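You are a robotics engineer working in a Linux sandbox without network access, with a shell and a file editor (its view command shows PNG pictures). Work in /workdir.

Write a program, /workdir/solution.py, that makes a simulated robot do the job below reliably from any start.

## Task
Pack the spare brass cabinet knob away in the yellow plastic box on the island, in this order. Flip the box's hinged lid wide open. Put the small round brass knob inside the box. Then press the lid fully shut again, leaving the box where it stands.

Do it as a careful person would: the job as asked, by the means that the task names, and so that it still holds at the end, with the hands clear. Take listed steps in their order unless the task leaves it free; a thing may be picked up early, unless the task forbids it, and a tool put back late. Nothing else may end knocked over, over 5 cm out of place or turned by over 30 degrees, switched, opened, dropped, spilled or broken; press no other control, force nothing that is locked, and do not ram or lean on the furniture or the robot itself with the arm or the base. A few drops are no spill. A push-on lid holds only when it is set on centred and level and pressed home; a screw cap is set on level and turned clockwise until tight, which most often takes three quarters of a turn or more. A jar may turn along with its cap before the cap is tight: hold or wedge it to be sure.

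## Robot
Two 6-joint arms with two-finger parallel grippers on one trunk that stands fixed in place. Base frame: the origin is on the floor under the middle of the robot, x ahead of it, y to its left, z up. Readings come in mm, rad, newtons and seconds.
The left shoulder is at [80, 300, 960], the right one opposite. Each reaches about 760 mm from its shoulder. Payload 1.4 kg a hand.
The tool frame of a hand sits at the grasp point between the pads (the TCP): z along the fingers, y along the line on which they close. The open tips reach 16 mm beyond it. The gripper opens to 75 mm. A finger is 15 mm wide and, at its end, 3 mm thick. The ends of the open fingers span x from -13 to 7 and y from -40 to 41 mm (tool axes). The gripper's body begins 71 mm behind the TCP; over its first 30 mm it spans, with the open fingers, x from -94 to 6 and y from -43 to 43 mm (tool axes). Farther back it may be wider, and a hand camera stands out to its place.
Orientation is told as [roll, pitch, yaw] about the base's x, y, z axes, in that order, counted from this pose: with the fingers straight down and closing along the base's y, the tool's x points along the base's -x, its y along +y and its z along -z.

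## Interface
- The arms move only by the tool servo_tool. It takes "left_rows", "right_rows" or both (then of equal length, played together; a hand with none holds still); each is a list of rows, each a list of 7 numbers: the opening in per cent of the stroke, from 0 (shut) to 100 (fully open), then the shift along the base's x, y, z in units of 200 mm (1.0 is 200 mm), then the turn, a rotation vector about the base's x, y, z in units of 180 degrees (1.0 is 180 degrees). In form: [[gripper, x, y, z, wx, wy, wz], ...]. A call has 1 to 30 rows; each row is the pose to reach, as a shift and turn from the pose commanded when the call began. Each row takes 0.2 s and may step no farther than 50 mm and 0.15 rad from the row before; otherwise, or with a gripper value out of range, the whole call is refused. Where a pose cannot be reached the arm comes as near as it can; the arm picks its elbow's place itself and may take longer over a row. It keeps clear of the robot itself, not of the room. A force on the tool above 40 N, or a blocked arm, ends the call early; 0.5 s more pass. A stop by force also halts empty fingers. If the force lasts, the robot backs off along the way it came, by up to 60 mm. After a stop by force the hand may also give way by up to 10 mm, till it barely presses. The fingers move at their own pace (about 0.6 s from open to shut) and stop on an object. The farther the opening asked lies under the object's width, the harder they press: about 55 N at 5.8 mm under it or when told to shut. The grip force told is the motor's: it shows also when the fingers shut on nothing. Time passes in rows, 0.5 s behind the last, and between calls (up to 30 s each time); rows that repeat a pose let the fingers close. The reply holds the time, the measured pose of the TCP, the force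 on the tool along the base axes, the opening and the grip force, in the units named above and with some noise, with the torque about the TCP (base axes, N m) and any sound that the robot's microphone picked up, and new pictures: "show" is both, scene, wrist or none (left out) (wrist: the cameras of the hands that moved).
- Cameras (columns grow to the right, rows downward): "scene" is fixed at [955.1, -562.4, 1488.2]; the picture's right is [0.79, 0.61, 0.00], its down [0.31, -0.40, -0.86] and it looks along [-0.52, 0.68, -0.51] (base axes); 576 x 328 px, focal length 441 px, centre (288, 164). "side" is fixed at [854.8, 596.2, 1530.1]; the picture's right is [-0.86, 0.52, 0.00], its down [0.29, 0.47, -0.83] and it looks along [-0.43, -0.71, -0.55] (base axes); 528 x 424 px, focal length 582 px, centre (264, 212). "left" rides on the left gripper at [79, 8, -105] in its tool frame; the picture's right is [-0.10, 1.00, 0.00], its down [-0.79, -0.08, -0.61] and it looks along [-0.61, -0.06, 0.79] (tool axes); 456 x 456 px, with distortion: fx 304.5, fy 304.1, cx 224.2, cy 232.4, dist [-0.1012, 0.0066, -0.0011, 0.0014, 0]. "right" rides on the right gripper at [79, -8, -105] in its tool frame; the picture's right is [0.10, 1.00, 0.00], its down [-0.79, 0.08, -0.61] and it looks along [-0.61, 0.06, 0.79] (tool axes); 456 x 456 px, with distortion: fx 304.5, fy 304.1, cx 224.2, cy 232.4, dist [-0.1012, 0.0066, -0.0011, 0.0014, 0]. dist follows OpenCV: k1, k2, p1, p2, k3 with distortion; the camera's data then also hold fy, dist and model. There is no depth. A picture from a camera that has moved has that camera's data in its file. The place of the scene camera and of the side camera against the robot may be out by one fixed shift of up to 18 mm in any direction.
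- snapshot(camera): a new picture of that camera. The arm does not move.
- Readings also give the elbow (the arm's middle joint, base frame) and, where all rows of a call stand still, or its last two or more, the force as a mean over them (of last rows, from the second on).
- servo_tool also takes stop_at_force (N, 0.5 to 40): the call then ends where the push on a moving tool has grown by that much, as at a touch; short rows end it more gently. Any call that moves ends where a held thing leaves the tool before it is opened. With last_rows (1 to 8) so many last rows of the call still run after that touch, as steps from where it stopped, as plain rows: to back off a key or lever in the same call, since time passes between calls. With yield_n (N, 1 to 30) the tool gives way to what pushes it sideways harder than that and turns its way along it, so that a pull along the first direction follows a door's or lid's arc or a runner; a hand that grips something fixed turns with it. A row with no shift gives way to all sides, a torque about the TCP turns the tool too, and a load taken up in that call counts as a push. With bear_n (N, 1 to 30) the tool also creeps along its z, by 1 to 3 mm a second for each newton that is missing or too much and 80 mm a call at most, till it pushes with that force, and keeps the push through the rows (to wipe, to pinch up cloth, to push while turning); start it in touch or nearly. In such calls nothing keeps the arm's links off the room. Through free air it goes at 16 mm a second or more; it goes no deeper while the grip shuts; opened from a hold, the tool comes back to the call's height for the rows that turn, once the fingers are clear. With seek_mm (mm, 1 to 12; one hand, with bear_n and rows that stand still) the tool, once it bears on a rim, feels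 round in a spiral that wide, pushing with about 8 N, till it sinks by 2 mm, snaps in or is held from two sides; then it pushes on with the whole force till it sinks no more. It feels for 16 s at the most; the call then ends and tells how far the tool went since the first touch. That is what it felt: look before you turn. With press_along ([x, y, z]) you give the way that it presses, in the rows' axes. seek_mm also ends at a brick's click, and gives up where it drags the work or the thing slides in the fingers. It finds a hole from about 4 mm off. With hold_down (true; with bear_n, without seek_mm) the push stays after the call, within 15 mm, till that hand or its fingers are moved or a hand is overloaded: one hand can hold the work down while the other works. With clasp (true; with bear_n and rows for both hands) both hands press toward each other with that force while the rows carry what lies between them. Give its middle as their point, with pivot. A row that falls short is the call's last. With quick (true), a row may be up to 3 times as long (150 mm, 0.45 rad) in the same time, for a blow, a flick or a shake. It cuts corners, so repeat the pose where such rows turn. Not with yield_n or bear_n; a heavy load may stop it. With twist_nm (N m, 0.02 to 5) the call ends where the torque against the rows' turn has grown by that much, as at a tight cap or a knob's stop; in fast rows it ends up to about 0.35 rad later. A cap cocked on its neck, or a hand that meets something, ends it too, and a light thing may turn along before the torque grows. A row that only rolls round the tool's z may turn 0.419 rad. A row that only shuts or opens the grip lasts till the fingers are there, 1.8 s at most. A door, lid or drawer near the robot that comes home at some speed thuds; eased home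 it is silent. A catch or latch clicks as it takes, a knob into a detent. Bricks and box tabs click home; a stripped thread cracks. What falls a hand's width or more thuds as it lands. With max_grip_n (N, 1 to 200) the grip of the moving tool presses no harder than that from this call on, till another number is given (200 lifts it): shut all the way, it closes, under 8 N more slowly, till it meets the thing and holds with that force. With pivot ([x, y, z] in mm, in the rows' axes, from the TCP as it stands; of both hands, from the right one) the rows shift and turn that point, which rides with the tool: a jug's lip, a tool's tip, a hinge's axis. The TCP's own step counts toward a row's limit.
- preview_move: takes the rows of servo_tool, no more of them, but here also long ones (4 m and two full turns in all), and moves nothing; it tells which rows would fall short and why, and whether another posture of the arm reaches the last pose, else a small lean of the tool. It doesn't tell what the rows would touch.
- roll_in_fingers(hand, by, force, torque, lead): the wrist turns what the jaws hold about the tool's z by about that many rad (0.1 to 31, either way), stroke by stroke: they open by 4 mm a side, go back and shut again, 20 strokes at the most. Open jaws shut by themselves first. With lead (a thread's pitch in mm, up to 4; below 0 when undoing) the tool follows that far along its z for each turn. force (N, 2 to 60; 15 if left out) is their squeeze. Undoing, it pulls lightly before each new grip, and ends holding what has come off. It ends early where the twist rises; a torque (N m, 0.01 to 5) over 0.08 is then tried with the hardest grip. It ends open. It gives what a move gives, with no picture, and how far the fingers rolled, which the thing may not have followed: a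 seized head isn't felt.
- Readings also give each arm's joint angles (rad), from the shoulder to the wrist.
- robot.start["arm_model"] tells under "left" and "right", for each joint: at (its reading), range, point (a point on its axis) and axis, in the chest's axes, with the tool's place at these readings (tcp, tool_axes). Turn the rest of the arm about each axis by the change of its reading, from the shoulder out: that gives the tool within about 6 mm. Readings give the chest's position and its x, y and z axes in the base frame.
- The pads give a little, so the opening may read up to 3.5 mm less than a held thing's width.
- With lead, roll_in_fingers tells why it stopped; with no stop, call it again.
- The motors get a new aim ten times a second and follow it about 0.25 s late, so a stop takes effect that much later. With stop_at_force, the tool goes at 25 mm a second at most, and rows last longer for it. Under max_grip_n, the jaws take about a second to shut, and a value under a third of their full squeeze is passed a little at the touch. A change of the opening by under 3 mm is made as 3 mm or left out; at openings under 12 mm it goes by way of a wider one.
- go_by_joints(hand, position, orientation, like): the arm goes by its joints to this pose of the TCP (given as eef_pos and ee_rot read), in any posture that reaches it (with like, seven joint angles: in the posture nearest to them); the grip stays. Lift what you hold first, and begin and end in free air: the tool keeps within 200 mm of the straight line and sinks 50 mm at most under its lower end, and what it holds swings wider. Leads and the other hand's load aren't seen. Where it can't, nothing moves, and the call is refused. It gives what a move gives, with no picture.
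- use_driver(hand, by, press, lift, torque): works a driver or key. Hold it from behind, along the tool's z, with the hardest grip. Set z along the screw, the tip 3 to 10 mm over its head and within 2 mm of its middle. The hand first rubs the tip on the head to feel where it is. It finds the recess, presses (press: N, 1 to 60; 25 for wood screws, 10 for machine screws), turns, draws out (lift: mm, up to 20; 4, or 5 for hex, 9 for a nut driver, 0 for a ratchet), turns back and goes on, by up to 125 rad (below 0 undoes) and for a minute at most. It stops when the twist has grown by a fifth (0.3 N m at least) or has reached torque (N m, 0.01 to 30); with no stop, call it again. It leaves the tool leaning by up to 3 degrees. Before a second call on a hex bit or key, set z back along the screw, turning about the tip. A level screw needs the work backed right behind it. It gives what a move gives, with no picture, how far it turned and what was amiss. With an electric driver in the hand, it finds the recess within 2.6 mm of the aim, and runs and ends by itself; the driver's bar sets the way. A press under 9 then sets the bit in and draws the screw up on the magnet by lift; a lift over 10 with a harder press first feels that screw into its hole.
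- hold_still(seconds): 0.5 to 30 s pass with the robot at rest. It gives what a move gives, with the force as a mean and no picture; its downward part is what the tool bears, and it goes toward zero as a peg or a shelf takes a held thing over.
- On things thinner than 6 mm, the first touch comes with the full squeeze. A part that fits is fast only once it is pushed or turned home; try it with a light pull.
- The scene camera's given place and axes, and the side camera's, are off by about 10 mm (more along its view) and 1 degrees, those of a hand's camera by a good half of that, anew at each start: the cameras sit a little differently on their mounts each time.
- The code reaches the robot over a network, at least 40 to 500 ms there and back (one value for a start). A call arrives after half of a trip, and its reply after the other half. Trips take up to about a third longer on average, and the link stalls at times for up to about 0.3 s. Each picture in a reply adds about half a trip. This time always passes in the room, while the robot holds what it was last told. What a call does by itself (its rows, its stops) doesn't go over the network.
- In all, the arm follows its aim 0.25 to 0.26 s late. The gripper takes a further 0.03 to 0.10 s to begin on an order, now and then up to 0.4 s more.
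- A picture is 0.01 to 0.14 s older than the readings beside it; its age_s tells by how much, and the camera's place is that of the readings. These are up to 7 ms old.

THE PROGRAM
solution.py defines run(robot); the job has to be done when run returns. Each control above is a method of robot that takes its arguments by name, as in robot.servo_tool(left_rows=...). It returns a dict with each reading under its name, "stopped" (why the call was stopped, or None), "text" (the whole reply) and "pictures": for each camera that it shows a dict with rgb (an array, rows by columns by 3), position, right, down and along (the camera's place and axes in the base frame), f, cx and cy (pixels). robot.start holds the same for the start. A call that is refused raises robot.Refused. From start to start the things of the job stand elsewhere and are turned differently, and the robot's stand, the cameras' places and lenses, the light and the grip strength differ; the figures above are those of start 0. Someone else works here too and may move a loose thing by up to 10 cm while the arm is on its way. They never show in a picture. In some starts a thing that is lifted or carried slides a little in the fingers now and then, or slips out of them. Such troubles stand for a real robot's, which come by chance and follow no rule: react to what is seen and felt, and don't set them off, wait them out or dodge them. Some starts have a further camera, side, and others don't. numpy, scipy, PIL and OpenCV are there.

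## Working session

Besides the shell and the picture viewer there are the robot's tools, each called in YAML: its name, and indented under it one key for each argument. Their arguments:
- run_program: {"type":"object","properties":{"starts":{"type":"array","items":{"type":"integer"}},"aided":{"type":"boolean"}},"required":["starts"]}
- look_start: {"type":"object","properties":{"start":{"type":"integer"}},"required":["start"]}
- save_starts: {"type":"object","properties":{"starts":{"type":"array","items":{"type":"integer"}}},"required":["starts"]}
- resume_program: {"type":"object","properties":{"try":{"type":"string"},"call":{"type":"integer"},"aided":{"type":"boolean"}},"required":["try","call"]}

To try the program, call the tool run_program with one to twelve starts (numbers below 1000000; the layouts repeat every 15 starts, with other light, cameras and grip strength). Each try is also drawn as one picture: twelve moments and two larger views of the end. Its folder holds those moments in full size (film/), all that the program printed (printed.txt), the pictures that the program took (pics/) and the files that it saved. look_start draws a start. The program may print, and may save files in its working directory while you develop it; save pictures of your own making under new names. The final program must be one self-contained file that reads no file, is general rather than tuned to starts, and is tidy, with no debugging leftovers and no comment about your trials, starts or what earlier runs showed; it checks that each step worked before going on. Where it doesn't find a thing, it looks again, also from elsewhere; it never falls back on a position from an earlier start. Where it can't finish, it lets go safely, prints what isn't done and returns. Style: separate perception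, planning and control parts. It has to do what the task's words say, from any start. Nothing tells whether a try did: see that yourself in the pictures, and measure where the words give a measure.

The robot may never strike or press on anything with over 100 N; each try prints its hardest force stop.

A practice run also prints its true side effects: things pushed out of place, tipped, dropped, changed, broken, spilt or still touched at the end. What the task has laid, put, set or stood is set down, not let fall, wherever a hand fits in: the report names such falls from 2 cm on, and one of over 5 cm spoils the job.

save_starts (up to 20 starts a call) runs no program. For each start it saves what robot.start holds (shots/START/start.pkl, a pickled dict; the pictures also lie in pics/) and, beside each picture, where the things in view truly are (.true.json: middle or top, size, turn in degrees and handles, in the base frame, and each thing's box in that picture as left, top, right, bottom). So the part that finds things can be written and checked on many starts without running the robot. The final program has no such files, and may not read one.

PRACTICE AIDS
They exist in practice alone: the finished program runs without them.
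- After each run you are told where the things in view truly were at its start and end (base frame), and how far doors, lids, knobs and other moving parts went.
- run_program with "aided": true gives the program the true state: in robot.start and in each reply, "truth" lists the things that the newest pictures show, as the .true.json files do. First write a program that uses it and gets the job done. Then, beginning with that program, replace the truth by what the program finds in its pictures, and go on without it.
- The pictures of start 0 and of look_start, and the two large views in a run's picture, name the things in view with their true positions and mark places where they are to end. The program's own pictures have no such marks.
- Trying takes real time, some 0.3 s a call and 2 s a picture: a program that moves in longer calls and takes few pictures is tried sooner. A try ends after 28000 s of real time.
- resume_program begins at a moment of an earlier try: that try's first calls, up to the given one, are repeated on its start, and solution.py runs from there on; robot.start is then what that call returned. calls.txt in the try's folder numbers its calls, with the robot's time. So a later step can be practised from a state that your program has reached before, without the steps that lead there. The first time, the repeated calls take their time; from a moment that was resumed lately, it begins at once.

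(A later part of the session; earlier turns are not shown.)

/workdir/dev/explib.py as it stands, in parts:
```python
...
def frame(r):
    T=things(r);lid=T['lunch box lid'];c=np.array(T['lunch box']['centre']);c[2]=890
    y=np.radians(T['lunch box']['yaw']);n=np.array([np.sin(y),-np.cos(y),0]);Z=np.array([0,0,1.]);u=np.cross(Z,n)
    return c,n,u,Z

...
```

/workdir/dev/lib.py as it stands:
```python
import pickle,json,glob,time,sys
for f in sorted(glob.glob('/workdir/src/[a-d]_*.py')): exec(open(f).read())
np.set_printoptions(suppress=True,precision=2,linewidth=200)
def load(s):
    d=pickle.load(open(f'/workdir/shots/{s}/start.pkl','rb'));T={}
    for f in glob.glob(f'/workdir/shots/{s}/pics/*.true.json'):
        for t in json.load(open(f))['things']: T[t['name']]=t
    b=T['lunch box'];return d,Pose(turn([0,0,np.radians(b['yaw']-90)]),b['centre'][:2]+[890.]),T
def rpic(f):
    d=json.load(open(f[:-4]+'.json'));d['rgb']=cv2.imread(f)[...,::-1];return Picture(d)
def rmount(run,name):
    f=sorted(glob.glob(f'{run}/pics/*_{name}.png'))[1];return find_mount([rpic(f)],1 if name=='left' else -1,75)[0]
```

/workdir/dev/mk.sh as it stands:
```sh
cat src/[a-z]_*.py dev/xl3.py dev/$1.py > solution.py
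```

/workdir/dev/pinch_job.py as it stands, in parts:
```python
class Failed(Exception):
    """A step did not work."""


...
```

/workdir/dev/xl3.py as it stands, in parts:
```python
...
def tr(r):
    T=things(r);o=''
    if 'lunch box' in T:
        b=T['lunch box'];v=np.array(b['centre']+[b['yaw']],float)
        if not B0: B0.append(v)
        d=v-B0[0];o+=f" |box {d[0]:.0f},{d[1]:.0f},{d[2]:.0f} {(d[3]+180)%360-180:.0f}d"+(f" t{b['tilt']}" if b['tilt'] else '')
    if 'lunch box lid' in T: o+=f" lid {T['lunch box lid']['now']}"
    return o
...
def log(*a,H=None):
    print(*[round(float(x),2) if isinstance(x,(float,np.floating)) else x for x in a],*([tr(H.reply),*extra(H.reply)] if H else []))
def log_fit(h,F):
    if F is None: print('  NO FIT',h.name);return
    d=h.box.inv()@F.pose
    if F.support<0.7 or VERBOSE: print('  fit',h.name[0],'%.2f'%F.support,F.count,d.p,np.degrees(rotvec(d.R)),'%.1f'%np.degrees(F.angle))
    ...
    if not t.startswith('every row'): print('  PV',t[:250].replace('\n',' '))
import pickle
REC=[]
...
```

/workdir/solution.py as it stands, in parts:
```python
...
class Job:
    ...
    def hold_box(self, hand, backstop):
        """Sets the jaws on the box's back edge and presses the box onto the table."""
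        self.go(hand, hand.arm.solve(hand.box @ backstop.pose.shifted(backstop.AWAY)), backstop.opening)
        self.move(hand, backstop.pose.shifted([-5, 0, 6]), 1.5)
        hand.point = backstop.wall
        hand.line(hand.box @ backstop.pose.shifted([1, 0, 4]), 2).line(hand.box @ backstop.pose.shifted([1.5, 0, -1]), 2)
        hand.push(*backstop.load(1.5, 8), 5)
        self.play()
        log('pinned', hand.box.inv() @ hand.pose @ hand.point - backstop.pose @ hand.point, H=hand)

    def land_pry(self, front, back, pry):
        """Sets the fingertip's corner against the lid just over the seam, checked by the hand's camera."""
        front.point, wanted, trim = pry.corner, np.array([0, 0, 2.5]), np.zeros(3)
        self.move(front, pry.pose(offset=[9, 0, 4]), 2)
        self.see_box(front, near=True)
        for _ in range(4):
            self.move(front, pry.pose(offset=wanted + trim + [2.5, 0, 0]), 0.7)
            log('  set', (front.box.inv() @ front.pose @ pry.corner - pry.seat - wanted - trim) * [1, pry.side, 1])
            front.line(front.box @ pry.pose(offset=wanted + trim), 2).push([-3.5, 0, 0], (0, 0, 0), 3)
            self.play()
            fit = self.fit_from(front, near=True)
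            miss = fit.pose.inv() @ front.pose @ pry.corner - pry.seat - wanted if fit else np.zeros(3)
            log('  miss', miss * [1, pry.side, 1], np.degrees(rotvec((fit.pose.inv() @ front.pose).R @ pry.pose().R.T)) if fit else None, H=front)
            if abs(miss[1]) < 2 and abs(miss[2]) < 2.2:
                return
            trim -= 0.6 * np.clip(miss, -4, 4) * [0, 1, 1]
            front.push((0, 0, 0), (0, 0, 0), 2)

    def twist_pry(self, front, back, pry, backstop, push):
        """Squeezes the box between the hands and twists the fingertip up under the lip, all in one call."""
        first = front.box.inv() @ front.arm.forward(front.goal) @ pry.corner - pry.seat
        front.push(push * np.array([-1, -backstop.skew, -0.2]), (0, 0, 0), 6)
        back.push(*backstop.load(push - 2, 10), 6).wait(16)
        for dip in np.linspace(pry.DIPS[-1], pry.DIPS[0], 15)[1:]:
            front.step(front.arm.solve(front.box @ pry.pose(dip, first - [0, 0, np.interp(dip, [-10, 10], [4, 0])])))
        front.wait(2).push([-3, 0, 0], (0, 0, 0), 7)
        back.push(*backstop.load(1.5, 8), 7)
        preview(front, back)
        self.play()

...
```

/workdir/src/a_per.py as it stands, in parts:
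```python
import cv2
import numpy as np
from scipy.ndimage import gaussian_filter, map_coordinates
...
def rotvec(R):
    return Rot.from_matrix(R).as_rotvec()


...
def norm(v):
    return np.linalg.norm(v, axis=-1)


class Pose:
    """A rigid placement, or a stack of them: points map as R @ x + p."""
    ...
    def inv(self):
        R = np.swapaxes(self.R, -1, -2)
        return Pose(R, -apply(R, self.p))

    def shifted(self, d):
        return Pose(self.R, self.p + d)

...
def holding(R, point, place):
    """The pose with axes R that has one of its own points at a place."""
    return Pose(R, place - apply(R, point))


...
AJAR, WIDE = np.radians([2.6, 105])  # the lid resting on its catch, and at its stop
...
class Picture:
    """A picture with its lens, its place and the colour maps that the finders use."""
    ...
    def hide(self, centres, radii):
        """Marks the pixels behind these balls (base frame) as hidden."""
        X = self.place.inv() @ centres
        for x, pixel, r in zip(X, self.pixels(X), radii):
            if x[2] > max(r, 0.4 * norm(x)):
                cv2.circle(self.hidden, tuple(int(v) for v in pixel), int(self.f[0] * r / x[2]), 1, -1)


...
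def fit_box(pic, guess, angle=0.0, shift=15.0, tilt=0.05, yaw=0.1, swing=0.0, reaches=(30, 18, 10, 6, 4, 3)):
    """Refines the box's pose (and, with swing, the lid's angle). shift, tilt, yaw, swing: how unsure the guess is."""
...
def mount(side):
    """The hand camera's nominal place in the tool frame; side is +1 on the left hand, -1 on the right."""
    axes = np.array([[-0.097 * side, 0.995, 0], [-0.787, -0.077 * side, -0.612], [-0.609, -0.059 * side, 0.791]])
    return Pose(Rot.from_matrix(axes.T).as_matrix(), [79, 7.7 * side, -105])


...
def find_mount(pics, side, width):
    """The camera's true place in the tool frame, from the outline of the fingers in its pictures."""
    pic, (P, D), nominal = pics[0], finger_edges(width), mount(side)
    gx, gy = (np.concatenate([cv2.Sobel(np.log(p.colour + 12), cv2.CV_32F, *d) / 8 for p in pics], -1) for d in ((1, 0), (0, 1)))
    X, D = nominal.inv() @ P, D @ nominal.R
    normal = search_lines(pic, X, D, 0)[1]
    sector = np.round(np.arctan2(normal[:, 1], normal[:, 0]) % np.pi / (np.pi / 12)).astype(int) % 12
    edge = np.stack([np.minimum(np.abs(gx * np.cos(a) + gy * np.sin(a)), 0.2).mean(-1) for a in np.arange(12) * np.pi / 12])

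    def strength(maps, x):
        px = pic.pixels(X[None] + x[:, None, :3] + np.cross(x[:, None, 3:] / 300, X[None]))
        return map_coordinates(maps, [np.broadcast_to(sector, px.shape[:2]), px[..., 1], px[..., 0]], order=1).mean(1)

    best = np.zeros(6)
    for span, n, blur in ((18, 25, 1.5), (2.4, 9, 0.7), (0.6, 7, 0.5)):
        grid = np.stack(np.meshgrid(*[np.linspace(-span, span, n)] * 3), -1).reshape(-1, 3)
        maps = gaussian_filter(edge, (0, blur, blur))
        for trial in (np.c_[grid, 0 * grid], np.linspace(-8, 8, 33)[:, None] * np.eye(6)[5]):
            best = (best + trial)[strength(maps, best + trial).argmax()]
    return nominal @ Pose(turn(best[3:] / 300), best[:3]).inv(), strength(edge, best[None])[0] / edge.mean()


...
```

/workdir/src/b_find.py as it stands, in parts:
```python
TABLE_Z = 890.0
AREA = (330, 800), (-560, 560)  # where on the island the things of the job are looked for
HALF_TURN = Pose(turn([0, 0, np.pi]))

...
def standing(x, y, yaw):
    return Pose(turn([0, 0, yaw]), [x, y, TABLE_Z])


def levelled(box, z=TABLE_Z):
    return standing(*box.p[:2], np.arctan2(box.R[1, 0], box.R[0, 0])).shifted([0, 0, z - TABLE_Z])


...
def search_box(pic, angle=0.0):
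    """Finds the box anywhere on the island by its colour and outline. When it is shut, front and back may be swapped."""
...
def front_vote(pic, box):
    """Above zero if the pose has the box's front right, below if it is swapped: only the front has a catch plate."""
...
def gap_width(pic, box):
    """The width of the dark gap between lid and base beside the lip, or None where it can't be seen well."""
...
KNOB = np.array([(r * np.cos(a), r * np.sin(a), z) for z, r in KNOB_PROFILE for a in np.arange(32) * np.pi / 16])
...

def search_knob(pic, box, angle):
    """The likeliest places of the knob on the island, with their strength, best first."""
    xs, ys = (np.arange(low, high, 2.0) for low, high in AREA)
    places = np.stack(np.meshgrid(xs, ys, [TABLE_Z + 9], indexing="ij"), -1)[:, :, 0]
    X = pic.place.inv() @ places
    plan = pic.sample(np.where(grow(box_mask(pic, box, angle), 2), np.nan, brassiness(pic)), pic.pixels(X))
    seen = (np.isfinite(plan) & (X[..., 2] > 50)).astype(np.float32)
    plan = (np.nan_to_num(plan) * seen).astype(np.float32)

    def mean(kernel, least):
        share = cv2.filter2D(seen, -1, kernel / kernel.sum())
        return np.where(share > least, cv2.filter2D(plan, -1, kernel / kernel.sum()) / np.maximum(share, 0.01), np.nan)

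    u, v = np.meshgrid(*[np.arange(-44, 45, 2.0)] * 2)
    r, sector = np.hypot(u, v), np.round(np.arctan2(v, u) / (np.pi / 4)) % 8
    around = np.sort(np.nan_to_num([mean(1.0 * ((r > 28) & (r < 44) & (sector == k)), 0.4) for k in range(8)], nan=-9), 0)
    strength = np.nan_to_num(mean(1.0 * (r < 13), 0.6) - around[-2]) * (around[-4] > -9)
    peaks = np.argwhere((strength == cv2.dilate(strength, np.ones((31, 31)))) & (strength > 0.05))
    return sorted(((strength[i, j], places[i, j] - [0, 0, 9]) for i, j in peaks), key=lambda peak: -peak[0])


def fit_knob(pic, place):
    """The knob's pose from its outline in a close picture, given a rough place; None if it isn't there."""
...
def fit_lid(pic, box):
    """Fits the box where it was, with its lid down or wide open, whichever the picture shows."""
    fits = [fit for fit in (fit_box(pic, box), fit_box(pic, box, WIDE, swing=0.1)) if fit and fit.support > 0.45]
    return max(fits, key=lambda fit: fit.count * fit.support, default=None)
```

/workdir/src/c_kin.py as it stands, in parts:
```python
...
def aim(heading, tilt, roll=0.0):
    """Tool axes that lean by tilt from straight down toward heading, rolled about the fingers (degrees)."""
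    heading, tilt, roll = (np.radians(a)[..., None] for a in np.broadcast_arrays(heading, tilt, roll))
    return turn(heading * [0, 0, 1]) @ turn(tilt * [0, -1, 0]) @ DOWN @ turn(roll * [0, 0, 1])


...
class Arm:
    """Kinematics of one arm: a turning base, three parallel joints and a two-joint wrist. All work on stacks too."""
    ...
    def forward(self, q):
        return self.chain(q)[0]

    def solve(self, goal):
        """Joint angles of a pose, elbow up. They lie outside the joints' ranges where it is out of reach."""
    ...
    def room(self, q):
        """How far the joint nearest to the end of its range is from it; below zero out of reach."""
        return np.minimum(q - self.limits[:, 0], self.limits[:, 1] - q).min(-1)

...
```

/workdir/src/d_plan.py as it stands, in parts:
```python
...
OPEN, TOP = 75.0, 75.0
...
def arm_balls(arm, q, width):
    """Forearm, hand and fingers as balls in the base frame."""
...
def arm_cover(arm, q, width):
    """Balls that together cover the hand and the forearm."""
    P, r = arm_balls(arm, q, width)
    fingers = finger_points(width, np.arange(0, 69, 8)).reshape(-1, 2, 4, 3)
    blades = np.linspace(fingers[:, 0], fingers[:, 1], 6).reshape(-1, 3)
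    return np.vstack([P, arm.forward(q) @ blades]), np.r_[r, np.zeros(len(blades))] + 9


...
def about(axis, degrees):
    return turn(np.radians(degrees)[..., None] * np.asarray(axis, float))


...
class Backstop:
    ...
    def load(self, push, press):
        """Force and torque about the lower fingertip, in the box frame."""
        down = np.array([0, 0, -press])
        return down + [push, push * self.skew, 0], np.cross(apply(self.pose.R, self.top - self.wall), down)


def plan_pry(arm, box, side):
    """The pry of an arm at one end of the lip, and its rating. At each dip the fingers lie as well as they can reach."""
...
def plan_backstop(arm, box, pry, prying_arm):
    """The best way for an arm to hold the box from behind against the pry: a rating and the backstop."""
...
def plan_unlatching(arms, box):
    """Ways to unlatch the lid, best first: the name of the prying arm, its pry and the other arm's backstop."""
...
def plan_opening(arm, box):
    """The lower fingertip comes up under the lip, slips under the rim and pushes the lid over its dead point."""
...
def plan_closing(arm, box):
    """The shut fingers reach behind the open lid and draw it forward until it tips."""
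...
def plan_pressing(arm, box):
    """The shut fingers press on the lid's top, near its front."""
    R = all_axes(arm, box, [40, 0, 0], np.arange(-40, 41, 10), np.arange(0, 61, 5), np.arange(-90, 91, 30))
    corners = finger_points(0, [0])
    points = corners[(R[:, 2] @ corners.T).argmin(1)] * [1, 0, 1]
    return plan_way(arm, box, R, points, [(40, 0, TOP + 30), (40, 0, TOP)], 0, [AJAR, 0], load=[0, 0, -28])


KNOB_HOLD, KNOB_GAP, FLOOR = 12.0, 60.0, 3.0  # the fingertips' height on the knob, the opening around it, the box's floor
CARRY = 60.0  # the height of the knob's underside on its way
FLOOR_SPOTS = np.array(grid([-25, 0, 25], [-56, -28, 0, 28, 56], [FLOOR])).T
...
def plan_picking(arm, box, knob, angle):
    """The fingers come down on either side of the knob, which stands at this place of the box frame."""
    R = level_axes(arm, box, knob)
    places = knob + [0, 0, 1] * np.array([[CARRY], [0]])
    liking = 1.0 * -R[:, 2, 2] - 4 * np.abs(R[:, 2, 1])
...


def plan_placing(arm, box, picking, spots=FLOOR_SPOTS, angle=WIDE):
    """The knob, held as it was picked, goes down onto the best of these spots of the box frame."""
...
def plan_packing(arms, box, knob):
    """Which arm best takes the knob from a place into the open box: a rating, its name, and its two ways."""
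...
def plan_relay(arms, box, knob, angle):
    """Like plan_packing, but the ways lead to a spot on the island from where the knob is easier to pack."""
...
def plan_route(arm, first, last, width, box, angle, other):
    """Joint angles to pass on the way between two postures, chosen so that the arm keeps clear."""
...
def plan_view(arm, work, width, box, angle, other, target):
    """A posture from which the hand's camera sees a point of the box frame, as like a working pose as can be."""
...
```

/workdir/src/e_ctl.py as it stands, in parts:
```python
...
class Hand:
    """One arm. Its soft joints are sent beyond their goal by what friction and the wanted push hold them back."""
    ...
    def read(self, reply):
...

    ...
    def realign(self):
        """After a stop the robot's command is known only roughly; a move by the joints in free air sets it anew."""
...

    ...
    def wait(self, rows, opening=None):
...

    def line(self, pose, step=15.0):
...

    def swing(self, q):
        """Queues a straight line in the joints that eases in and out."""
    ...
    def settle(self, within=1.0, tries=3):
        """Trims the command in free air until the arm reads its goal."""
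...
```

```bash
cd /workdir && cat > src/f_job.py <<'EOF'


class Failed(Exception):
    """A step did not work."""


def need(value, trouble):
    if value is None:
        raise Failed(trouble)
    return value


class Job:
    """What is known of the box and the knob, and the steps of the job. Each hand keeps the box's pose as it sees it."""

    def __init__(self, robot):
        self.robot = robot
        self.hands = {name: Hand(robot, name) for name in ("left", "right")}
        self.arms = {name: hand.arm for name, hand in self.hands.items()}
        self.box, self.angle, self.knob, self.picking, self.attempt = None, 0.0, None, None, 0
        self.put_box(standing(2000, 0, 0))
        self.box = None

    # Moving

    def other(self, hand):
        return self.hands["left" if hand.name == "right" else "right"]

    def play(self):
        return play(*self.hands.values())

    def obstacle(self, hand):
        other = self.other(hand)
        return arm_balls(other.arm, other.goal, other.opening)

    def go(self, hand, q, opening=None):
        """Moves an arm through free air to a posture."""
        hand.opening = hand.opening if opening is None else opening
        q = np.clip(need(q, "no posture gives the view"), *(hand.arm.limits + [0.01, -0.01]).T)
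        if np.abs(q - hand.goal).max() > 1e-3:
            for via in plan_route(hand.arm, hand.goal, q, hand.opening, hand.box, self.angle, self.obstacle(hand)):
                hand.swing(via)
            self.play()
        if hand.adrift:
            hand.realign()

    def reach(self, hand, pose, opening=None):
        """Moves an arm through free air to a pose in the box frame."""
        self.go(hand, hand.arm.solve(hand.box @ pose), opening)

    def move(self, hand, *poses, step=4.0, within=None):
        """Takes a hand straight through poses in the box frame."""
        for pose in poses:
            hand.line(hand.box @ pose, step)
        self.play()
        if within:
            hand.settle(within)

    def back_off(self, hand, by=40):
        """Takes the load off a hand and draws it back along its fingers and a little up."""
        pose = hand.arm.forward(hand.goal)
        hand.push((0, 0, 0), (0, 0, 0), 4 * hand.load.any()).line(pose.shifted([0, 0, 15] - by * pose.R[:, 2]), 7)
        self.play()

    def rest(self, *hands):
        for hand in hands or self.hands.values():
            self.go(hand, hand.rest)

    def recover(self):
        """Gets both hands clear after a step has failed."""
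        for hand in self.hands.values():
            for action in (self.back_off, self.rest):
                with contextlib.suppress(Stopped, self.robot.Refused):
                    if np.abs(hand.goal - hand.rest).max() > 0.1:
                        action(hand)

    def choose(self, planner):
        """The hand for a way, and the way; the other hand gets its turn after failures."""
        ways = [(hand, planner(hand.arm, hand.box)) for hand in self.hands.values()]
        ways = sorted((pair for pair in ways if pair[1]), key=lambda pair: -pair[1].rating)
        hand, way = ways[self.attempt // 2 % len(need(ways or None, "no arm reaches the lid"))]
        log(planner.__name__, hand.name, way.note)
        self.rest(self.other(hand))
        return hand, way

    # Looking

    def put_box(self, box):
        self.box = levelled(box)
        for hand in self.hands.values():
            hand.box = self.box

    def look(self, hand):
        pic, other = hand.look(), self.other(hand)
        P, r = arm_cover(other.arm, other.q, other.width)
        pic.hide(hand.box @ other.box.inv() @ P, r)
        return pic

    def overviews(self):
        """Pictures of the island: from the fixed cameras, and then, as long as more are wanted, from the hands."""
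        self.rest()
        for name in ("scene", "side"):
            if name in self.robot.start["pictures"]:
                pic = Picture(self.robot.snapshot(camera=name)["pictures"][name])
                for hand in self.hands.values():
                    pic.hide(*arm_cover(hand.arm, hand.q, hand.width))
                yield pic
        for hand in list(self.hands.values())[::-1]:
            for q in plan_lookouts(hand.arm):
                self.go(hand, q)
                yield self.look(hand)
            self.rest(hand)

    def find_box(self):
        """Looks for the box anywhere on the island."""
        for pic in self.overviews():
            fits = filter(None, (search_box(pic, angle) for angle in ([0.0, WIDE] if self.box else [0.0])))
            fit = max(fits, key=lambda fit: fit.count * fit.support, default=None)
            if fit:
                break
        else:
            raise Failed("the box is not to be seen")
        self.angle = WIDE if fit.angle > 1 else self.angle if self.angle < 1 else AJAR
        front = fit.pose.R[:, 0]
        vote = front @ self.box.R[:, 0] if self.box else front_vote(pic, fit.pose) - 0.15 * front[0]
        self.put_box(fit.pose @ HALF_TURN if vote < 0 and self.angle < 1 else fit.pose)
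        log('box', self.box.p, np.degrees(rotvec(self.box.R)[2]), vote, self.angle)

    def see_box(self, hand, near=False):
        """Fits the box anew in a picture of this hand's camera."""
        pic = self.look(hand)
        fit = fit_box(pic, hand.box, self.angle, **(dict(tilt=0.02, yaw=0.04) if near else {}))
        log_fit(hand, fit)
        if not fit or fit.support < 0.45:
            self.lost = True
            raise Failed("the box is not where it was")
        hand.box = fit.pose
        if not near:
            self.box = levelled(fit.pose)
        return pic

    def view(self, hand, work, target, opening):
        """Takes a hand's camera to where it sees a point of the box frame, in a posture near that of its work."""
        self.go(hand, plan_view(hand.arm, hand.box @ work, opening, hand.box, self.angle, self.obstacle(hand), target), opening)

    def see_lid(self, hand, work, opening):
        """Looks from the front whether the lid is shut, ajar or wide open."""
        self.view(hand, work, [-30, 0, 70] if self.angle > 1 else [45, 0, 45], opening)
        pic = self.look(hand)
        fit = need(fit_lid(pic, hand.box), "the box is not where it was")
        log_fit(hand, fit)
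        hand.box, gap = fit.pose, gap_width(pic, fit.pose)
        log('lid', np.degrees(fit.angle), gap, H=hand)
        self.angle = WIDE if fit.angle > 1 else 0.0 if gap is not None and gap < SHUT_GAP else AJAR
        return fit

    def check_front(self, hand, pic):
        if front_vote(pic, hand.box) < -0.2:
            self.put_box(hand.box @ HALF_TURN)
            raise Failed("the catch is on the box's other side")

    def find_knob(self):
        """Looks for the knob anywhere on the island."""
        for pic in self.overviews():
            fit = search_box(pic, self.angle)
            peaks = search_knob(pic, fit.pose if fit else self.box, self.angle)
            log('knob', [(round(float(a), 2), p) for a, p in peaks[:2]])
            if peaks and peaks[0][0] > 0.25:
                return peaks[0][1]

    def see_knob(self, hand):
        """Places the knob anew from a picture of this hand's camera."""
        pic, expected, self.knob = self.look(hand), self.knob, None
        peaks = [place for strength, place in search_knob(pic, hand.box, self.angle, expected[2]) if strength > 0.2]
        for place in sorted(peaks, key=lambda place: norm(place - expected))[:2] + [expected]:
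            pose = fit_knob(pic, place)
            if pose:
                self.knob = np.r_[(pose @ [0, 0, 7])[:2], (pose @ KNOB)[:, 2].min() - 5 * (abs(pose.R[2, 2]) < 0.8)]
                return norm(self.knob - expected)
        raise Failed("the knob is not where it was")

    # The steps

    def get_ready(self):
        """Raises both hands and finds how their cameras sit."""
        for hand in self.hands.values():
            hand.line(hand.pose.shifted([-20, 0, 50]), 25).line(Pose(aim(12 * hand.arm.side, 15), [335, 355 * hand.arm.side, 1030]), 30)
            hand.rest = hand.goal
        self.play()
        for hand in self.hands.values():
            hand.camera = find_mount([hand.look()], hand.arm.side, hand.width)[0]

    def hold_box(self, hand, backstop):
        """Sets the jaws on the box's back edge and presses the box onto the table."""
        self.reach(hand, backstop.pose.shifted(backstop.AWAY), backstop.opening)
        self.move(hand, backstop.pose.shifted([-5, 0, 6]), within=1.5)
        hand.point = backstop.wall
        hand.line(hand.box @ backstop.pose.shifted([1, 0, 4]), 2).line(hand.box @ backstop.pose.shifted([1.5, 0, -1]), 2)
        hand.push(*backstop.load(1.5, 8), 5)
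        self.play()
        log('pinned', hand.box.inv() @ hand.pose @ hand.point - backstop.pose @ hand.point, H=hand)

    def land_pry(self, hand, pry):
        """Sets the fingertip's corner against the lid just over the seam, checked by the hand's camera."""
        hand.point, wanted, trim = pry.corner, np.array([0, 0, 2.5]), np.zeros(3)
        self.move(hand, pry.pose(offset=[9, 0, 4]), within=2)
        self.see_box(hand, near=True)
        for _ in range(8):
            self.move(hand, pry.pose(offset=wanted + trim + [2.5, 0, 0]), within=0.7)
            hand.line(hand.box @ pry.pose(offset=wanted + trim), 2).push([-3.5, 0, 0], (0, 0, 0), 3)
            self.play()
            fit = fit_box(self.look(hand), hand.box, tilt=0.02, yaw=0.04)
            miss = fit.pose.inv() @ hand.pose @ pry.corner - pry.seat - wanted if fit and fit.support > 0.45 else np.zeros(3)
            log('  miss', miss * [1, pry.side, 1], H=hand)
            if abs(miss[1]) < 2 and abs(miss[2]) < 2.2:
                return True
            trim -= 0.6 * np.clip(miss, -4, 4) * [0, 1, 1]
            hand.push((0, 0, 0), (0, 0, 0), 2)

    def twist_pry(self, front, back, pry, backstop, push):
        """Squeezes the box between the hands and twists the fingertip up under the lip, all in one call."""
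        first = front.box.inv() @ front.arm.forward(front.goal) @ pry.corner - pry.seat
        front.push(push * np.array([-1, -backstop.skew, -0.2]), (0, 0, 0), 6)
        back.push(*backstop.load(push - 2, 10), 6).wait(16)
        for dip in np.linspace(pry.DIPS[-1], pry.DIPS[0], 15)[1:]:
            front.step(front.arm.solve(front.box @ pry.pose(dip, first - [0, 0, np.interp(dip, [-10, 10], [4, 0])])))
        front.wait(2).push([-3, 0, 0], (0, 0, 0), 7)
        back.push(*backstop.load(1.5, 8), 7)
        self.play()

    def unlatch(self):
        """One hand holds the box from behind while the other pries the lid off its catch."""
        ways = need(plan_unlatching(self.arms, self.box) or None, "the arms don't reach the catch")
        ways = [way for way in ways if way[0] > ways[0][0] - 1]
        _, name, pry, backstop = ways[self.attempt // 2 % len(ways)]
        log('unlatch', name, pry.side, pry.tilts, pry.yaws, backstop.note[:60])
        front = self.hands[name]
        back = self.other(front)
        self.rest(front)
        self.view(back, backstop.pose, [-20, 0, 45], 30)
        self.check_front(back, self.see_box(back))
        backstop = need(plan_backstop(back.arm, back.box, pry, front.arm)[1], "the arm doesn't reach behind the box")
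        self.hold_box(back, backstop)
        front.box = self.box
        self.view(front, pry.pose(), [40, 0, 45], OPEN)
        self.check_front(front, self.see_box(front))
        pry = plan_pry(front.arm, front.box, pry.side)[1]
        for push in (17, 21, 25):
            self.reach(front, pry.pose(offset=[18, 0, 8]))
            if self.land_pry(front, pry):
                self.twist_pry(front, back, pry, backstop, push)
            front.push((0, 0, 0), (0, 0, 0), 2).line(front.arm.forward(front.goal).shifted(front.box.R @ [20, 0, 8]), 4)
            self.play()
            self.reach(front, pry.pose(offset=[32, 0, 4]))
            gap = gap_width(self.see_box(front, near=True), front.box)
            log('pried', push, gap, H=front)
            if need(gap, "the seam can't be seen") > SHUT_GAP:
                self.angle = AJAR
                break
        back.push((0, 0, 0), (0, 0, 0), 4).line(back.box @ backstop.pose.shifted(backstop.AWAY * 1.5), 5)
        self.play()
        self.rest(back)
        need(self.angle or None, "the catch holds")

    def swing_open(self):
        """Lifts the unlatched lid over its dead point."""
        hand, way = self.choose(plan_opening)
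        self.see_lid(hand, way.poses[0], OPEN)
        if self.angle == AJAR:
            way = need(plan_opening(hand.arm, hand.box), "the arm doesn't reach the lip")
            self.reach(hand, way.poses[0])
            hand.settle(2)
            self.see_box(hand, near=True)
            self.move(hand, *way.poses[:6], step=3)
            log('  lifted', H=hand)
            self.move(hand, *way.poses[6:], step=10)
            log('  swung', H=hand)
            self.angle = WIDE
            self.back_off(hand, 90)
            fit = self.see_lid(hand, way.poses[0], OPEN)
            if fit.angle < np.radians(92):
                raise Failed("the lid is not wide open")

    def open_lid(self):
        if self.angle == 0:
            self.unlatch()
        self.swing_open()
        need(self.angle == WIDE or None, "the lid is still latched")

    def carrier(self):
        return next((hand for hand in self.hands.values() if self.picking and hand.opening == 0 and hand.width > 6), None)

    def pick_knob(self, hand, picking):
        """Takes the knob by its foot and lifts it."""
        def replan():
            box = levelled(hand.box, self.knob[2])
            way = need(plan_picking(hand.arm, box, box.inv() @ self.knob, self.angle), "the arm doesn't reach the knob")
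            return way, box

        self.view(hand, picking.poses[0], hand.box.inv() @ self.knob, KNOB_GAP)
        self.see_knob(hand)
        for _ in range(3):
            picking, box = replan()
            self.go(hand, hand.arm.solve(box @ picking.poses[0]))
            if self.see_knob(hand) < 15:
                break
        R = box.R @ picking.poses[0].R
        for above, within in ((18, 12), (0, 4), (0, 4), (0, 6)):
            hand.line(holding(R, picking.point, self.knob + [0, 0, above]), 7)
            self.play()
            hand.settle(2)
            shift = self.see_knob(hand)
            miss = hand.pose @ picking.point - self.knob
            log('  at knob', shift, miss, H=hand)
            if shift > 15:
                raise Failed("the knob has moved")
            if not above and norm(miss) < within:
                break
        hand.wait(5, opening=0)
        self.play()
        log('  grip', hand.width, H=hand)
        if not 8 < hand.width < 36:
            hand.wait(3, opening=KNOB_GAP)
            raise Failed("the fingers missed the knob")
        self.picking, self.origin, self.knob = picking, self.knob, None
        hand.line(holding(R, picking.point, self.origin + [0, 0, CARRY]), 10)
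        self.play()

    def set_down(self, hand, spots):
        """Carries the knob to one of these spots of the box frame and lets go of it there."""
        way = need(plan_placing(hand.arm, hand.box, self.picking, spots, self.angle), "the arm doesn't reach the place")
        log('place', way.note)
        self.reach(hand, way.poses[0])
        if spots is FLOOR_SPOTS:
            self.see_box(hand, near=True)
        self.move(hand, *way.poses, step=7, within=2.5)
        log('  down', hand.width, H=hand)
        need(self.carrier(), "the knob has slipped out")
        hand.wait(4, opening=max(hand.width + 14, 35))
        self.picking = None
        self.move(hand, way.poses[0], step=10)
        self.look(hand)
        log('  set', H=hand)
        return hand.box @ way.places[-1]

    def ready_knob(self):
        """Finds the knob, and sets it nearer if it can't well be taken from where it lies into the open box."""
        if self.carrier():
            self.knob = self.set_down(self.carrier(), self.carrier().box.inv() @ self.origin[None])
        self.knob = need(self.find_knob() if self.knob is None else self.knob, "the knob is not to be seen")
        knob = (self.box.inv() @ self.knob) * [1, 1, 0]
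        plan = plan_packing(self.arms, self.box, knob)
        if plan[0] < 1:
            rating, name, picking, placing = plan_relay(self.arms, self.box, knob, self.angle)
            log('relay', plan[0], rating, name)
            if rating > plan[0] + 0.3:
                hand, spot = self.hands[name], self.box @ placing.places[-1]
                self.rest(self.other(hand))
                self.pick_knob(hand, picking)
                self.knob = self.set_down(hand, hand.box.inv() @ np.r_[spot[:2], self.origin[2]][None])
                plan = plan_packing(self.arms, self.box, (self.box.inv() @ self.knob) * [1, 1, 0])
        need(plan[1], "no arm reaches the knob")
        return plan

    def pack_knob(self):
        if not self.carrier():
            _, name, picking, placing = self.ready_knob()
            hand = self.hands[name]
            log('pack', name, picking.note)
            self.rest(self.other(hand))
            self.view(hand, placing.poses[0], [-20, 0, 50], KNOB_GAP)
            self.see_box(hand)
            self.pick_knob(hand, picking)
        self.set_down(self.carrier(), FLOOR_SPOTS)

    def tip_lid(self):
        """Draws the open lid over its dead point, from where it sinks onto its catch."""
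        hand, way = self.choose(plan_closing)
        self.view(hand, way.poses[0], [-70, 0, 80], 0)
        self.see_box(hand)
        way = need(plan_closing(hand.arm, hand.box), "the arm doesn't reach behind the lid")
        self.reach(hand, way.poses[0])
        self.move(hand, *way.poses[1:], step=7)
        log('  tipped', H=hand)
        self.angle = AJAR

    def press_lid(self):
        """Presses the lid's front down, harder each time, until the catch clicks."""
        hand, way = self.choose(plan_pressing)
        self.view(hand, way.poses[0], [20, 0, 50], 0)
        self.see_box(hand)
        way = need(plan_pressing(hand.arm, hand.box), "the arm doesn't reach the lid's front")
        self.reach(hand, way.poses[0])
        self.move(hand, way.poses[1])
        hand.point = way.point
        for force in (14, 20, 26, 32):
            hand.push([0, 0, -force], (0, 0, 0), 8).wait(3).push((0, 0, 0), (0, 0, 0), 6)
            self.play()
            log('  press', force, H=hand)
            if "click" in hand.reply["text"]:
                break
        self.move(hand, way.poses[0], step=8)

    def shut_lid(self):
        if self.angle == WIDE:
            self.tip_lid()
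        self.press_lid()
        hand, way = self.choose(plan_opening)
        self.see_lid(hand, way.poses[0], OPEN)
        need(self.angle == 0 or None, "the lid is not latched")
        self.rest()

    def keep_trying(self, step, attempts=6):
        """Runs a step until it works, getting clear and looking afresh after each failure."""
        for self.attempt in range(attempts):
            try:
                if self.attempt and self.box:
                    self.find_box()
                step()
                return True
            except (Failed, Stopped, self.robot.Refused) as trouble:
                print(f"{step.__name__}: {trouble}")
                log('  failed', H=self.hands['left'])
                self.recover()
        return False


def run(robot):
    job = Job(robot)
    for step in (job.get_ready, job.find_box, job.ready_knob, job.open_lid, job.pack_knob, job.shut_lid):
        if not job.keep_trying(step, 3):
            print("Not done:", step.__name__)
            return
        log('==', step.__name__, job.hands['left'].reply['t'])
EOF
python - <<'EOF'
s=open('/workdir/src/a_per.py').read()
s=s.replace("import cv2\n","import contextlib\n\nimport cv2\n",1)
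open('/workdir/src/a_per.py','w').write(s)
s=open('/workdir/src/b_find.py').read()
s=s.replace("def search_knob(pic, box, angle):","def search_knob(pic, box, angle, level=TABLE_Z):").replace("[TABLE_Z + 9]","[level + 9]")
s=s.replace("HALF_TURN =","SHUT_GAP = 1.2  # a seam that looks wider than this belongs to a lid that is ajar\nHALF_TURN =")
open('/workdir/src/b_find.py','w').write(s)
s=open('/workdir/src/d_plan.py').read()
s+='''

def plan_lookouts(arm):
    """High postures from which a hand's camera sees its half of the island and the middle."""
    headings = np.array([0, -28, -52]) * arm.side
    return arm.solve(Pose(aim(headings, 3), arm.points[0] * [1, 1, 0] + about([0, 0, 1], headings) @ [330, 0, 1125]))
'''
open('/workdir/src/d_plan.py','w').write(s)
s=open('/workdir/dev/xl3.py').read()
s=s.replace("""    if 'lunch box lid' in T:""","""    if 'brass cabinet knob' in T:
        k=T['brass cabinet knob'];v=np.array(k['centre']+[k['tilt']],float)
        if not K0 or norm(v-K0[-1])>1.5: K0.append(v);o+=' knob %d,%d,%d t%d'%tuple(v)
    if 'lunch box lid' in T:""").replace("B0=[];","B0=[];K0=[];")
s=s[:s.index('import pickle')]
open('/workdir/dev/xl3.py','w').write(s)
EOF
: > dev/full.py; sh dev/mk.sh full; python - <<'EOF'
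exec(open('/workdir/dev/lib.py').read())
d,box,T=load(0)
for n in('left','right'):
    a=Arm(d,n);print(a.room(plan_lookouts(a)),a.room(a.solve(Pose(aim(12*a.side,15),[335,355*a.side,1030]))))
print([k for k in d.keys()])
for s in range(15): print(load(s)[0]['left_eef_pos'],end=' ')
EOF
```

```text
[-0.62 -0.62 -0.62] 0.26928742599094213
[-0.62 -0.62 -0.62] 0.2692226615484399
['stopped', 'text', 't', 'left_eef_pos', 'left_ee_rot', 'left_wrist_force', 'left_wrist_torque', 'left_gripper_width', 'left_finger_force', 'left_joint angles', 'left_elbow', 'right_eef_pos', 'right_ee_rot', 'right_wrist_force', 'right_wrist_torque', 'right_gripper_width', 'right_finger_force', 'right_joint angles', 'right_elbow', 'chest position', 'chest axes', 'pictures', 'arm_model']
[397.8, 299.5, 885.5] [305.0, 300.2, 884.5] [308.6, 302.6, 884.8] [306.0, 302.1, 885.1] [305.5, 299.9, 884.3] [305.5, 300.5, 884.1] [306.3, 302.2, 885.2] [397.0, 301.0, 885.6] [306.9, 300.3, 884.4] [308.4, 300.6, 884.6] [306.5, 297.9, 884.4] [306.6, 300.4, 884.9] [306.5, 298.4, 885.5] [397.2, 299.3, 885.4] [293.4, 376.2, 883.9] 
```

```bash
cd /workdir && python - <<'EOF'
exec(open('/workdir/dev/lib.py').read())
d,box,T=load(0);a=Arm(d,'left')
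for r in (220,280,330,400):
  for z in (1030,1080,1120,1160):
    t=np.arange(0,70);P=Pose(aim(0,t),np.tile([80+r,300,z],(70,1)));ok=a.room(a.solve(P))>0.05
    k=ok.argmax();c=(P[k]@mount(1)).p
    print(r,z,t[k] if ok.any() else None,'cam',c[0].round(),(c[2]-890).round(),'near',(c[0]+(c[2]-890)*np.tan(np.radians(t[k]+1))).round(),end=' | ')
  print()
EOF
```

```text
220 1030 3 cam 216.0 241.0 near 232.0 | 220 1080 15 cam 197.0 271.0 near 274.0 | 220 1120 25 cam 184.0 292.0 near 326.0 | 220 1160 34 cam 176.0 313.0 near 395.0 | 
280 1030 4 cam 274.0 239.0 near 295.0 | 280 1080 15 cam 257.0 271.0 near 334.0 | 280 1120 24 cam 245.0 294.0 near 382.0 | 280 1160 32 cam 237.0 317.0 near 443.0 | 
330 1030 8 cam 317.0 233.0 near 354.0 | 330 1080 17 cam 304.0 267.0 near 391.0 | 330 1120 25 cam 294.0 292.0 near 436.0 | 330 1160 33 cam 287.0 315.0 near 499.0 | 
400 1030 14 cam 378.0 223.0 near 438.0 | 400 1080 23 cam 366.0 256.0 near 480.0 | 400 1120 30 cam 359.0 281.0 near 528.0 | 400 1160 37 cam 354.0 306.0 near 593.0 | 
```

```bash
cd /workdir && sed -i 's/aim(headings, 3)/aim(headings, 24)/; s/@ \[330, 0, 1125\]/@ [250, 0, 1100]/' src/d_plan.py && sh dev/mk.sh full && python -c "import solution"
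```

```text
(no output)
```

run_program:
  starts: [1,6,8]
  aided: true

```text
start 1: the program ran to its end; ended at 30 s after 15 calls; force stops 0; side effects: none; picture: runs/047_start1/film.png
truly, at the start (base frame, mm): lunch box lid middle [487.0, 127.0, 957.0], turned to -0.0 degrees (shut 0.0, open 105.0); brass cabinet knob middle [563.0, -275.0, 903.0], turned 121.0 degrees; lunch box middle [489.0, 128.0, 911.0], turned -68.0 degrees; shelf edge with loose banding middle [710.0, 350.0, 899.0], turned 90.0 degrees; undrilled drawer front middle [740.0, -320.0, 899.0], turned 88.0 degrees
truly, at the end (base frame, mm): lunch box lid middle [487.0, 127.0, 957.0], turned to -0.0 degrees (shut 0.0, open 105.0); brass cabinet knob middle [563.0, -275.0, 903.0], turned 121.0 degrees; lunch box middle [489.0, 128.0, 911.0], turned -68.0 degrees; shelf edge with loose banding middle [710.0, 350.0, 899.0], turned 90.0 degrees; undrilled drawer front middle [740.0, -320.0, 899.0], turned 88.0 degrees
truly, parts that move: lunch box lid turns from 0 (shut) to 105 (open) degrees: -0 at the start, -0 to -0 on the way, -0 at the end
== get_ready 2.2
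box [526.1 113.9 890. ] -158.29 -0.14 0.0
== find_box 2.2
knob [(0.35, array([ 596., -292.,  890.])), (0.17, array([ 330., -452.,  890.]))]
== ready_knob 2.2
open_lid: the arms don't reach the catch
  failed  |box 0,0,0 0d knob 563,-275,903 t0 lid -0.0
box [527.1 112.5 890. ] -158.33 -1.0 0.0
unlatch right 1 [49. 49. 49. 49. 49. 49. 49.] [9. 9. 9. 9. 9. 9. 9.] room 0.16 spare 27 lead 116 gap 21 w 36.0 skew 0.08 cl 1.9 W
  fit l 0.22 28 [  0.1 -10.3 -16. ] [-0.6 -0.1  0.2] 0.0
open_lid: the box is not where it was
  failed  |box 0,0,0 0d lid -0.0
box [521.5 119.5 890. ] -157.81 -1.0 0.0
unlatch right 1 [49. 49. 49. 49. 49. 49. 49.] [9. 9. 9. 9. 9. 9. 9.] room 0.21 spare 30 lead 117 gap 20 w 36.0 skew 0 cl 1.9 W [-
  fit l 0.20 27 [ -0.   -7.3 -12. ] [-0.4  0.1 -0.2] 0.0
open_lid: the box is not where it was
  failed  |box 0,0,0 0d lid -0.0
Not done: open_lid

start 6: the program ran to its end; ended at 229 s after 109 calls; force stops 0; side effects: none; picture: runs/047_start6/film.png
truly, at the start (base frame, mm): lunch box lid middle [514.0, 68.0, 957.0], turned to -0.0 degrees (shut 0.0, open 105.0); brass cabinet knob middle [486.0, -128.0, 903.0], turned 54.0 degrees; lunch box middle [515.0, 65.0, 911.0], turned -163.0 degrees; shelf edge with loose banding middle [710.0, 300.0, 899.0], turned 90.0 degrees; undrilled drawer front middle [740.0, -370.0, 899.0], turned 88.0 degrees
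truly, at the end (base frame, mm): lunch box lid middle [509.0, 74.0, 957.0], turned to -0.0 degrees (shut 0.0, open 105.0); brass cabinet knob middle [513.0, 73.0, 907.0], turned -15.0 degrees; lunch box middle [510.0, 72.0, 912.0], turned -163.0 degrees; shelf edge with loose banding middle [710.0, 300.0, 899.0], turned 90.0 degrees; undrilled drawer front middle [740.0, -370.0, 899.0], turned 88.0 degrees
truly, parts that move: lunch box lid turns from 0 (shut) to 105 (open) degrees: -0 at the start, -0 to 105 on the way, -0 at the end
9 tilt 38 z [ 0.6 -0.2 -0.8] y [0.4 0.9 0. ] at [-188.8   83.3    0. ]
  fit r 0.64 240 [12.9 -2.9 -5.6] [-1.2 -0.4 -0.2] 105.0
  knob fit 0.57 0.57 [ 486.5 -133.5  899.6] 0.99 24.61
  knob fit 0.61 0.61 [ 486.3 -125.3  895.3] 1.0 26.07
  knob fit 0.91 0.91 [ 485.6 -125.7  894.6] 0.99 27.12
  at knob 1.88 [-1.3  1.2 18.8]  |box -5,6,0 1d lid 104.8
  knob fit 0.44 0.44 [ 485.9 -133.2  895.2] 0.99 37.61
  at knob 7.4 [-0.1  7.  -2. ]  |box -5,6,0 1d lid 105.0
  knob fit 0.44 0.44 [ 486.  -131.7  895.8] 0.99 34.99
  at knob 1.54 [-1.2 -1.9  0.6]  |box -5,6,0 1d lid 105.0
  grip 15.4  |box -5,6,0 1d lid 105.0
place r 1.90 room 0.49 spare 35 clear 23 low 54 tilt 36 z [ 0.2 -0.5 -0.8] y [ 0.9  0.4 -0. ] at [ 0. 28.  3.]
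pack_knob: stopped in row 7 (right hand): the held thing left the tool; the commanded pose is now the measured one
  failed  |box -5,6,0 1d knob 386,-46,903 t0 lid 105.0
box [510.2  68.4 890. ] 105.1 1.0 1.83
knob [(0.37, array([394., -66., 890.])), (0.14, array([692., 556., 890.]))]
pack left r 2.95 room 0.44 spare 42 clear 23 low 42 tilt 41 z [-0.1 -0.7 -0.8] y [ 1.  -0.1  0. ] at [-99.5 147.2   0. ]
  fit l 0.64 240 [-0.9 -1.2  4.3] [ 0.2  2.9 -1.1] 105.0
  knob fit 0.35 0.35 [379.8 -52.8 894.8] 1.0 28.11
  knob fit 0.33 0.33 [380.2 -51.9 896.9] 1.0 30.83
  knob fit 0.31 0.31 [380.6 -52.1 894.7] 0.99 35.08
  at knob 2.57 [-0.3 -0.6 19.6]  |box -5,6,0 1d lid 105.0
  knob fit 0.29 0.29 [386.8 -50.9 891.1] 0.99 38.72
  at knob 7.2 [-6.7 -1.4  1.5]  |box -5,6,0 1d lid 105.0
  knob fit 0.3 0.3 [387.3 -49.8 891.8] 0.99 35.71
  at knob 1.28 [ 0.7  0.2 -0.1]  |box -5,6,0 1d lid 105.0
  grip 16.1  |box -5,6,0 1d knob 387,-47,904 t2 lid 105.0
place r 2.18 room 0.47 spare 38 clear 36 low 56 tilt 35 z [-0.6 -0.  -0.8] y [ 0. -1.  0.] at [0. 0. 3.]
  fit l 0.55 160 [ 0.6 -1.  -1.1] [-0.5  0.1  2.3] 105.0
  down 16.1  |box -5,6,0 1d knob 512,73,907 t1 lid 105.0
  set  |box -5,6,0 1d lid 105.0
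== pack_knob 175.8
plan_closing right r 2.04 room 0.21 spare 70 clear 20 low 36 tilt 80 z [ 0.9 -0.4 -0.2] y [0.4 0.8 0.5] at [-42.6   0.  143.7]
  tipped  |box -5,6,0 1d lid 2.6
plan_pressing left r 1.40 room 0.40 spare 37 clear 16 low 118 tilt 27 z [-0.4 -0.2 -0.9] y [ 0.3 -0.9  0. ] at [40.  0. 75.]
  press 14  |box -5,6,0 1d lid 2.5
  press 20  |box -4,6,0 1d lid -0.0 heard: click
plan_opening left r 2.14 room 0.34 spare 44 clear 39 low 42 tilt 70 z [-0.9  0.  -0.3] y [ 0.3 -0.  -0.9] at [-115.2    0.   148. ]
lid 0.0 0.8  |box -4,6,0 1d lid -0.0
== shut_lid 228.8

start 8: the program ran to its end; ended at 207 s after 101 calls; force stops 0; side effects: none; picture: runs/047_start8/film.png
truly, at the start (base frame, mm): lunch box lid middle [455.0, -11.0, 957.0], turned to -0.0 degrees (shut 0.0, open 105.0); brass cabinet knob middle [513.0, -233.0, 903.0], turned 25.0 degrees; lunch box middle [454.0, -8.0, 911.0], turned 21.0 degrees; shelf edge with loose banding middle [710.0, 350.0, 899.0], turned 90.0 degrees; undrilled drawer front middle [740.0, -320.0, 899.0], turned 88.0 degrees
truly, at the end (base frame, mm): lunch box lid middle [455.0, -15.0, 957.0], turned to -0.0 degrees (shut 0.0, open 105.0); brass cabinet knob middle [435.0, -18.0, 907.0], turned 64.0 degrees; lunch box middle [454.0, -13.0, 912.0], turned 20.0 degrees; shelf edge with loose banding middle [710.0, 350.0, 899.0], turned 90.0 degrees; undrilled drawer front middle [740.0, -320.0, 899.0], turned 88.0 degrees
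truly, parts that move: lunch box lid turns from 0 (shut) to 105 (open) degrees: -0 at the start, -0 to 105 on the way, -0 at the end
ox 2.2
knob [(0.4, array([ 490., -252.,  890.])), (0.07, array([ 660., -560.,  890.]))]
== ready_knob 2.2
unlatch right -1 [49.  49.  49.  49.  49.  53.5 55. ] [ 9.   9.   9.   9.  10.5 15.  19.5] room 0.82 spare 236 lead 19 gap 39 w 44.0 skew 0 cl 1.4 W [-
pinned [-0.9 -1.7 -7.5]  |box 0,0,0 0d knob 513,-233,903 t0 lid -0.0
  fit r 0.64 112 [ 2.4 -0.5  5.2] [-0.7  0.3  0.1] 0.0
  miss [ 1.3  0.5 -1.8]  |box 0,0,0 0d lid -0.0
pried 17 0.49  |box -2,-4,0 -3d lid -0.0
  fit r 0.66 124 [-0.8 -1.5 -2.1] [ 0.4 -0.2  0.4] 0.0
  miss [ 1.2  1.  -2.4]  |box -2,-4,0 -3d lid -0.0
  miss [0.9 0.8 0.8]  |box -2,-4,0 -3d lid -0.0
pried 21 2.43  |box -2,-4,0 -2d lid 2.4
plan_opening right r 1.84 room 0.40 spare 46 clear 39 low 42 tilt 70 z [-0.9  0.3 -0.3] y [-0.3  0.1  0.9] at [-115.2    0.   148. ]
lid 0.0 2.43  |box -1,-6,0 -2d lid 2.6
  lifted  |box -1,-5,0 -2d lid 10.6
  swung  |box -1,-5,0 -1d lid 105.0
  fit r 0.65 132 [-1.6 -4.2 -3.4] [ 0.   0.5 -1. ] 105.0
lid 104.95 0.01  |box -1,-5,0 -1d lid 105.0
== open_lid 115.7
pack right r 3.17 room 0.24 spare 42 clear 117 low 84 tilt 14 z [ 0.2  0.2 -1. ] y [-0.7  0.7  0. ] at [243.2 -46.3   0. ]
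  fit r 0.60 124 [4.2 7.  0.5] [ 1.4 -0.5  0.5] 105.0
  knob fit 0.1 0.1 [ 507.7 -236.1  893. ] 1.0 24.78
  knob fit 0.11 0.11 [ 507.7 -233.1  892.5] 1.0 28.49
  knob fit 0.18 0.18 [ 508.2 -232.8  891.6] 1.0 32.93
  at knob 1.18 [-1.1  0.3 18.9]  |box -1,-5,0 -1d lid 105.0
  knob fit 0.19 0.19 [ 508.8 -232.3  890.4] 1.0 35.55
  at knob 1.44 [-1.4 -0.   0.6]  |box -1,-5,0 -1d lid 105.0
  grip 16.3  |box -1,-5,0 -1d lid 105.0
place r 2.02 room 0.31 spare 35 clear 35 low 81 tilt 19 z [-0.1  0.3 -0.9] y [-1.  -0.2 -0. ] at [  0. -28.   3.]
  fit r 0.53 133 [1.4 0.1 1.8] [ 1.  -0.9  0.1] 105.0
  down 16.3  |box -1,-5,0 -1d knob 432,-18,907 t1 lid 105.0
  set  |box -1,-5,0 -1d lid 105.0
== pack_knob 152.2
plan_closing left r 2.04 room 0.52 spare 205 clear 21 low 86 tilt 69 z [ 0.9  0.1 -0.4] y [-0.3 -0.1 -0.9] at [-42.6   0.  143.7]
  tipped  |box -1,-5,0 -1d lid 2.6
plan_pressing right r 1.35 room 0.22 spare 35 clear 15 low 114 tilt 17 z [-0.1  0.3 -1. ] y [-0.2  0.9  0.3] at [40.  0. 75.]
  press 14  |box -1,-5,0 -1d lid 2.5
  press 20  |box 0,-5,0 -1d knob 435,-18,907 t0 lid -0.0 heard: click
plan_opening right r 1.92 room 0.37 spare 35 clear 39 low 42 tilt 70 z [-0.9  0.2 -0.3] y [-0.3  0.1  0.9] at [-115.2    0.   148. ]
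  fit r 0.64 109 [-7.3  0.4 -2.3] [0.3 1.5 2.2] 0.0
lid 0.0 0.57  |box 0,-5,0 -1d lid -0.0
== shut_lid 207.3
```

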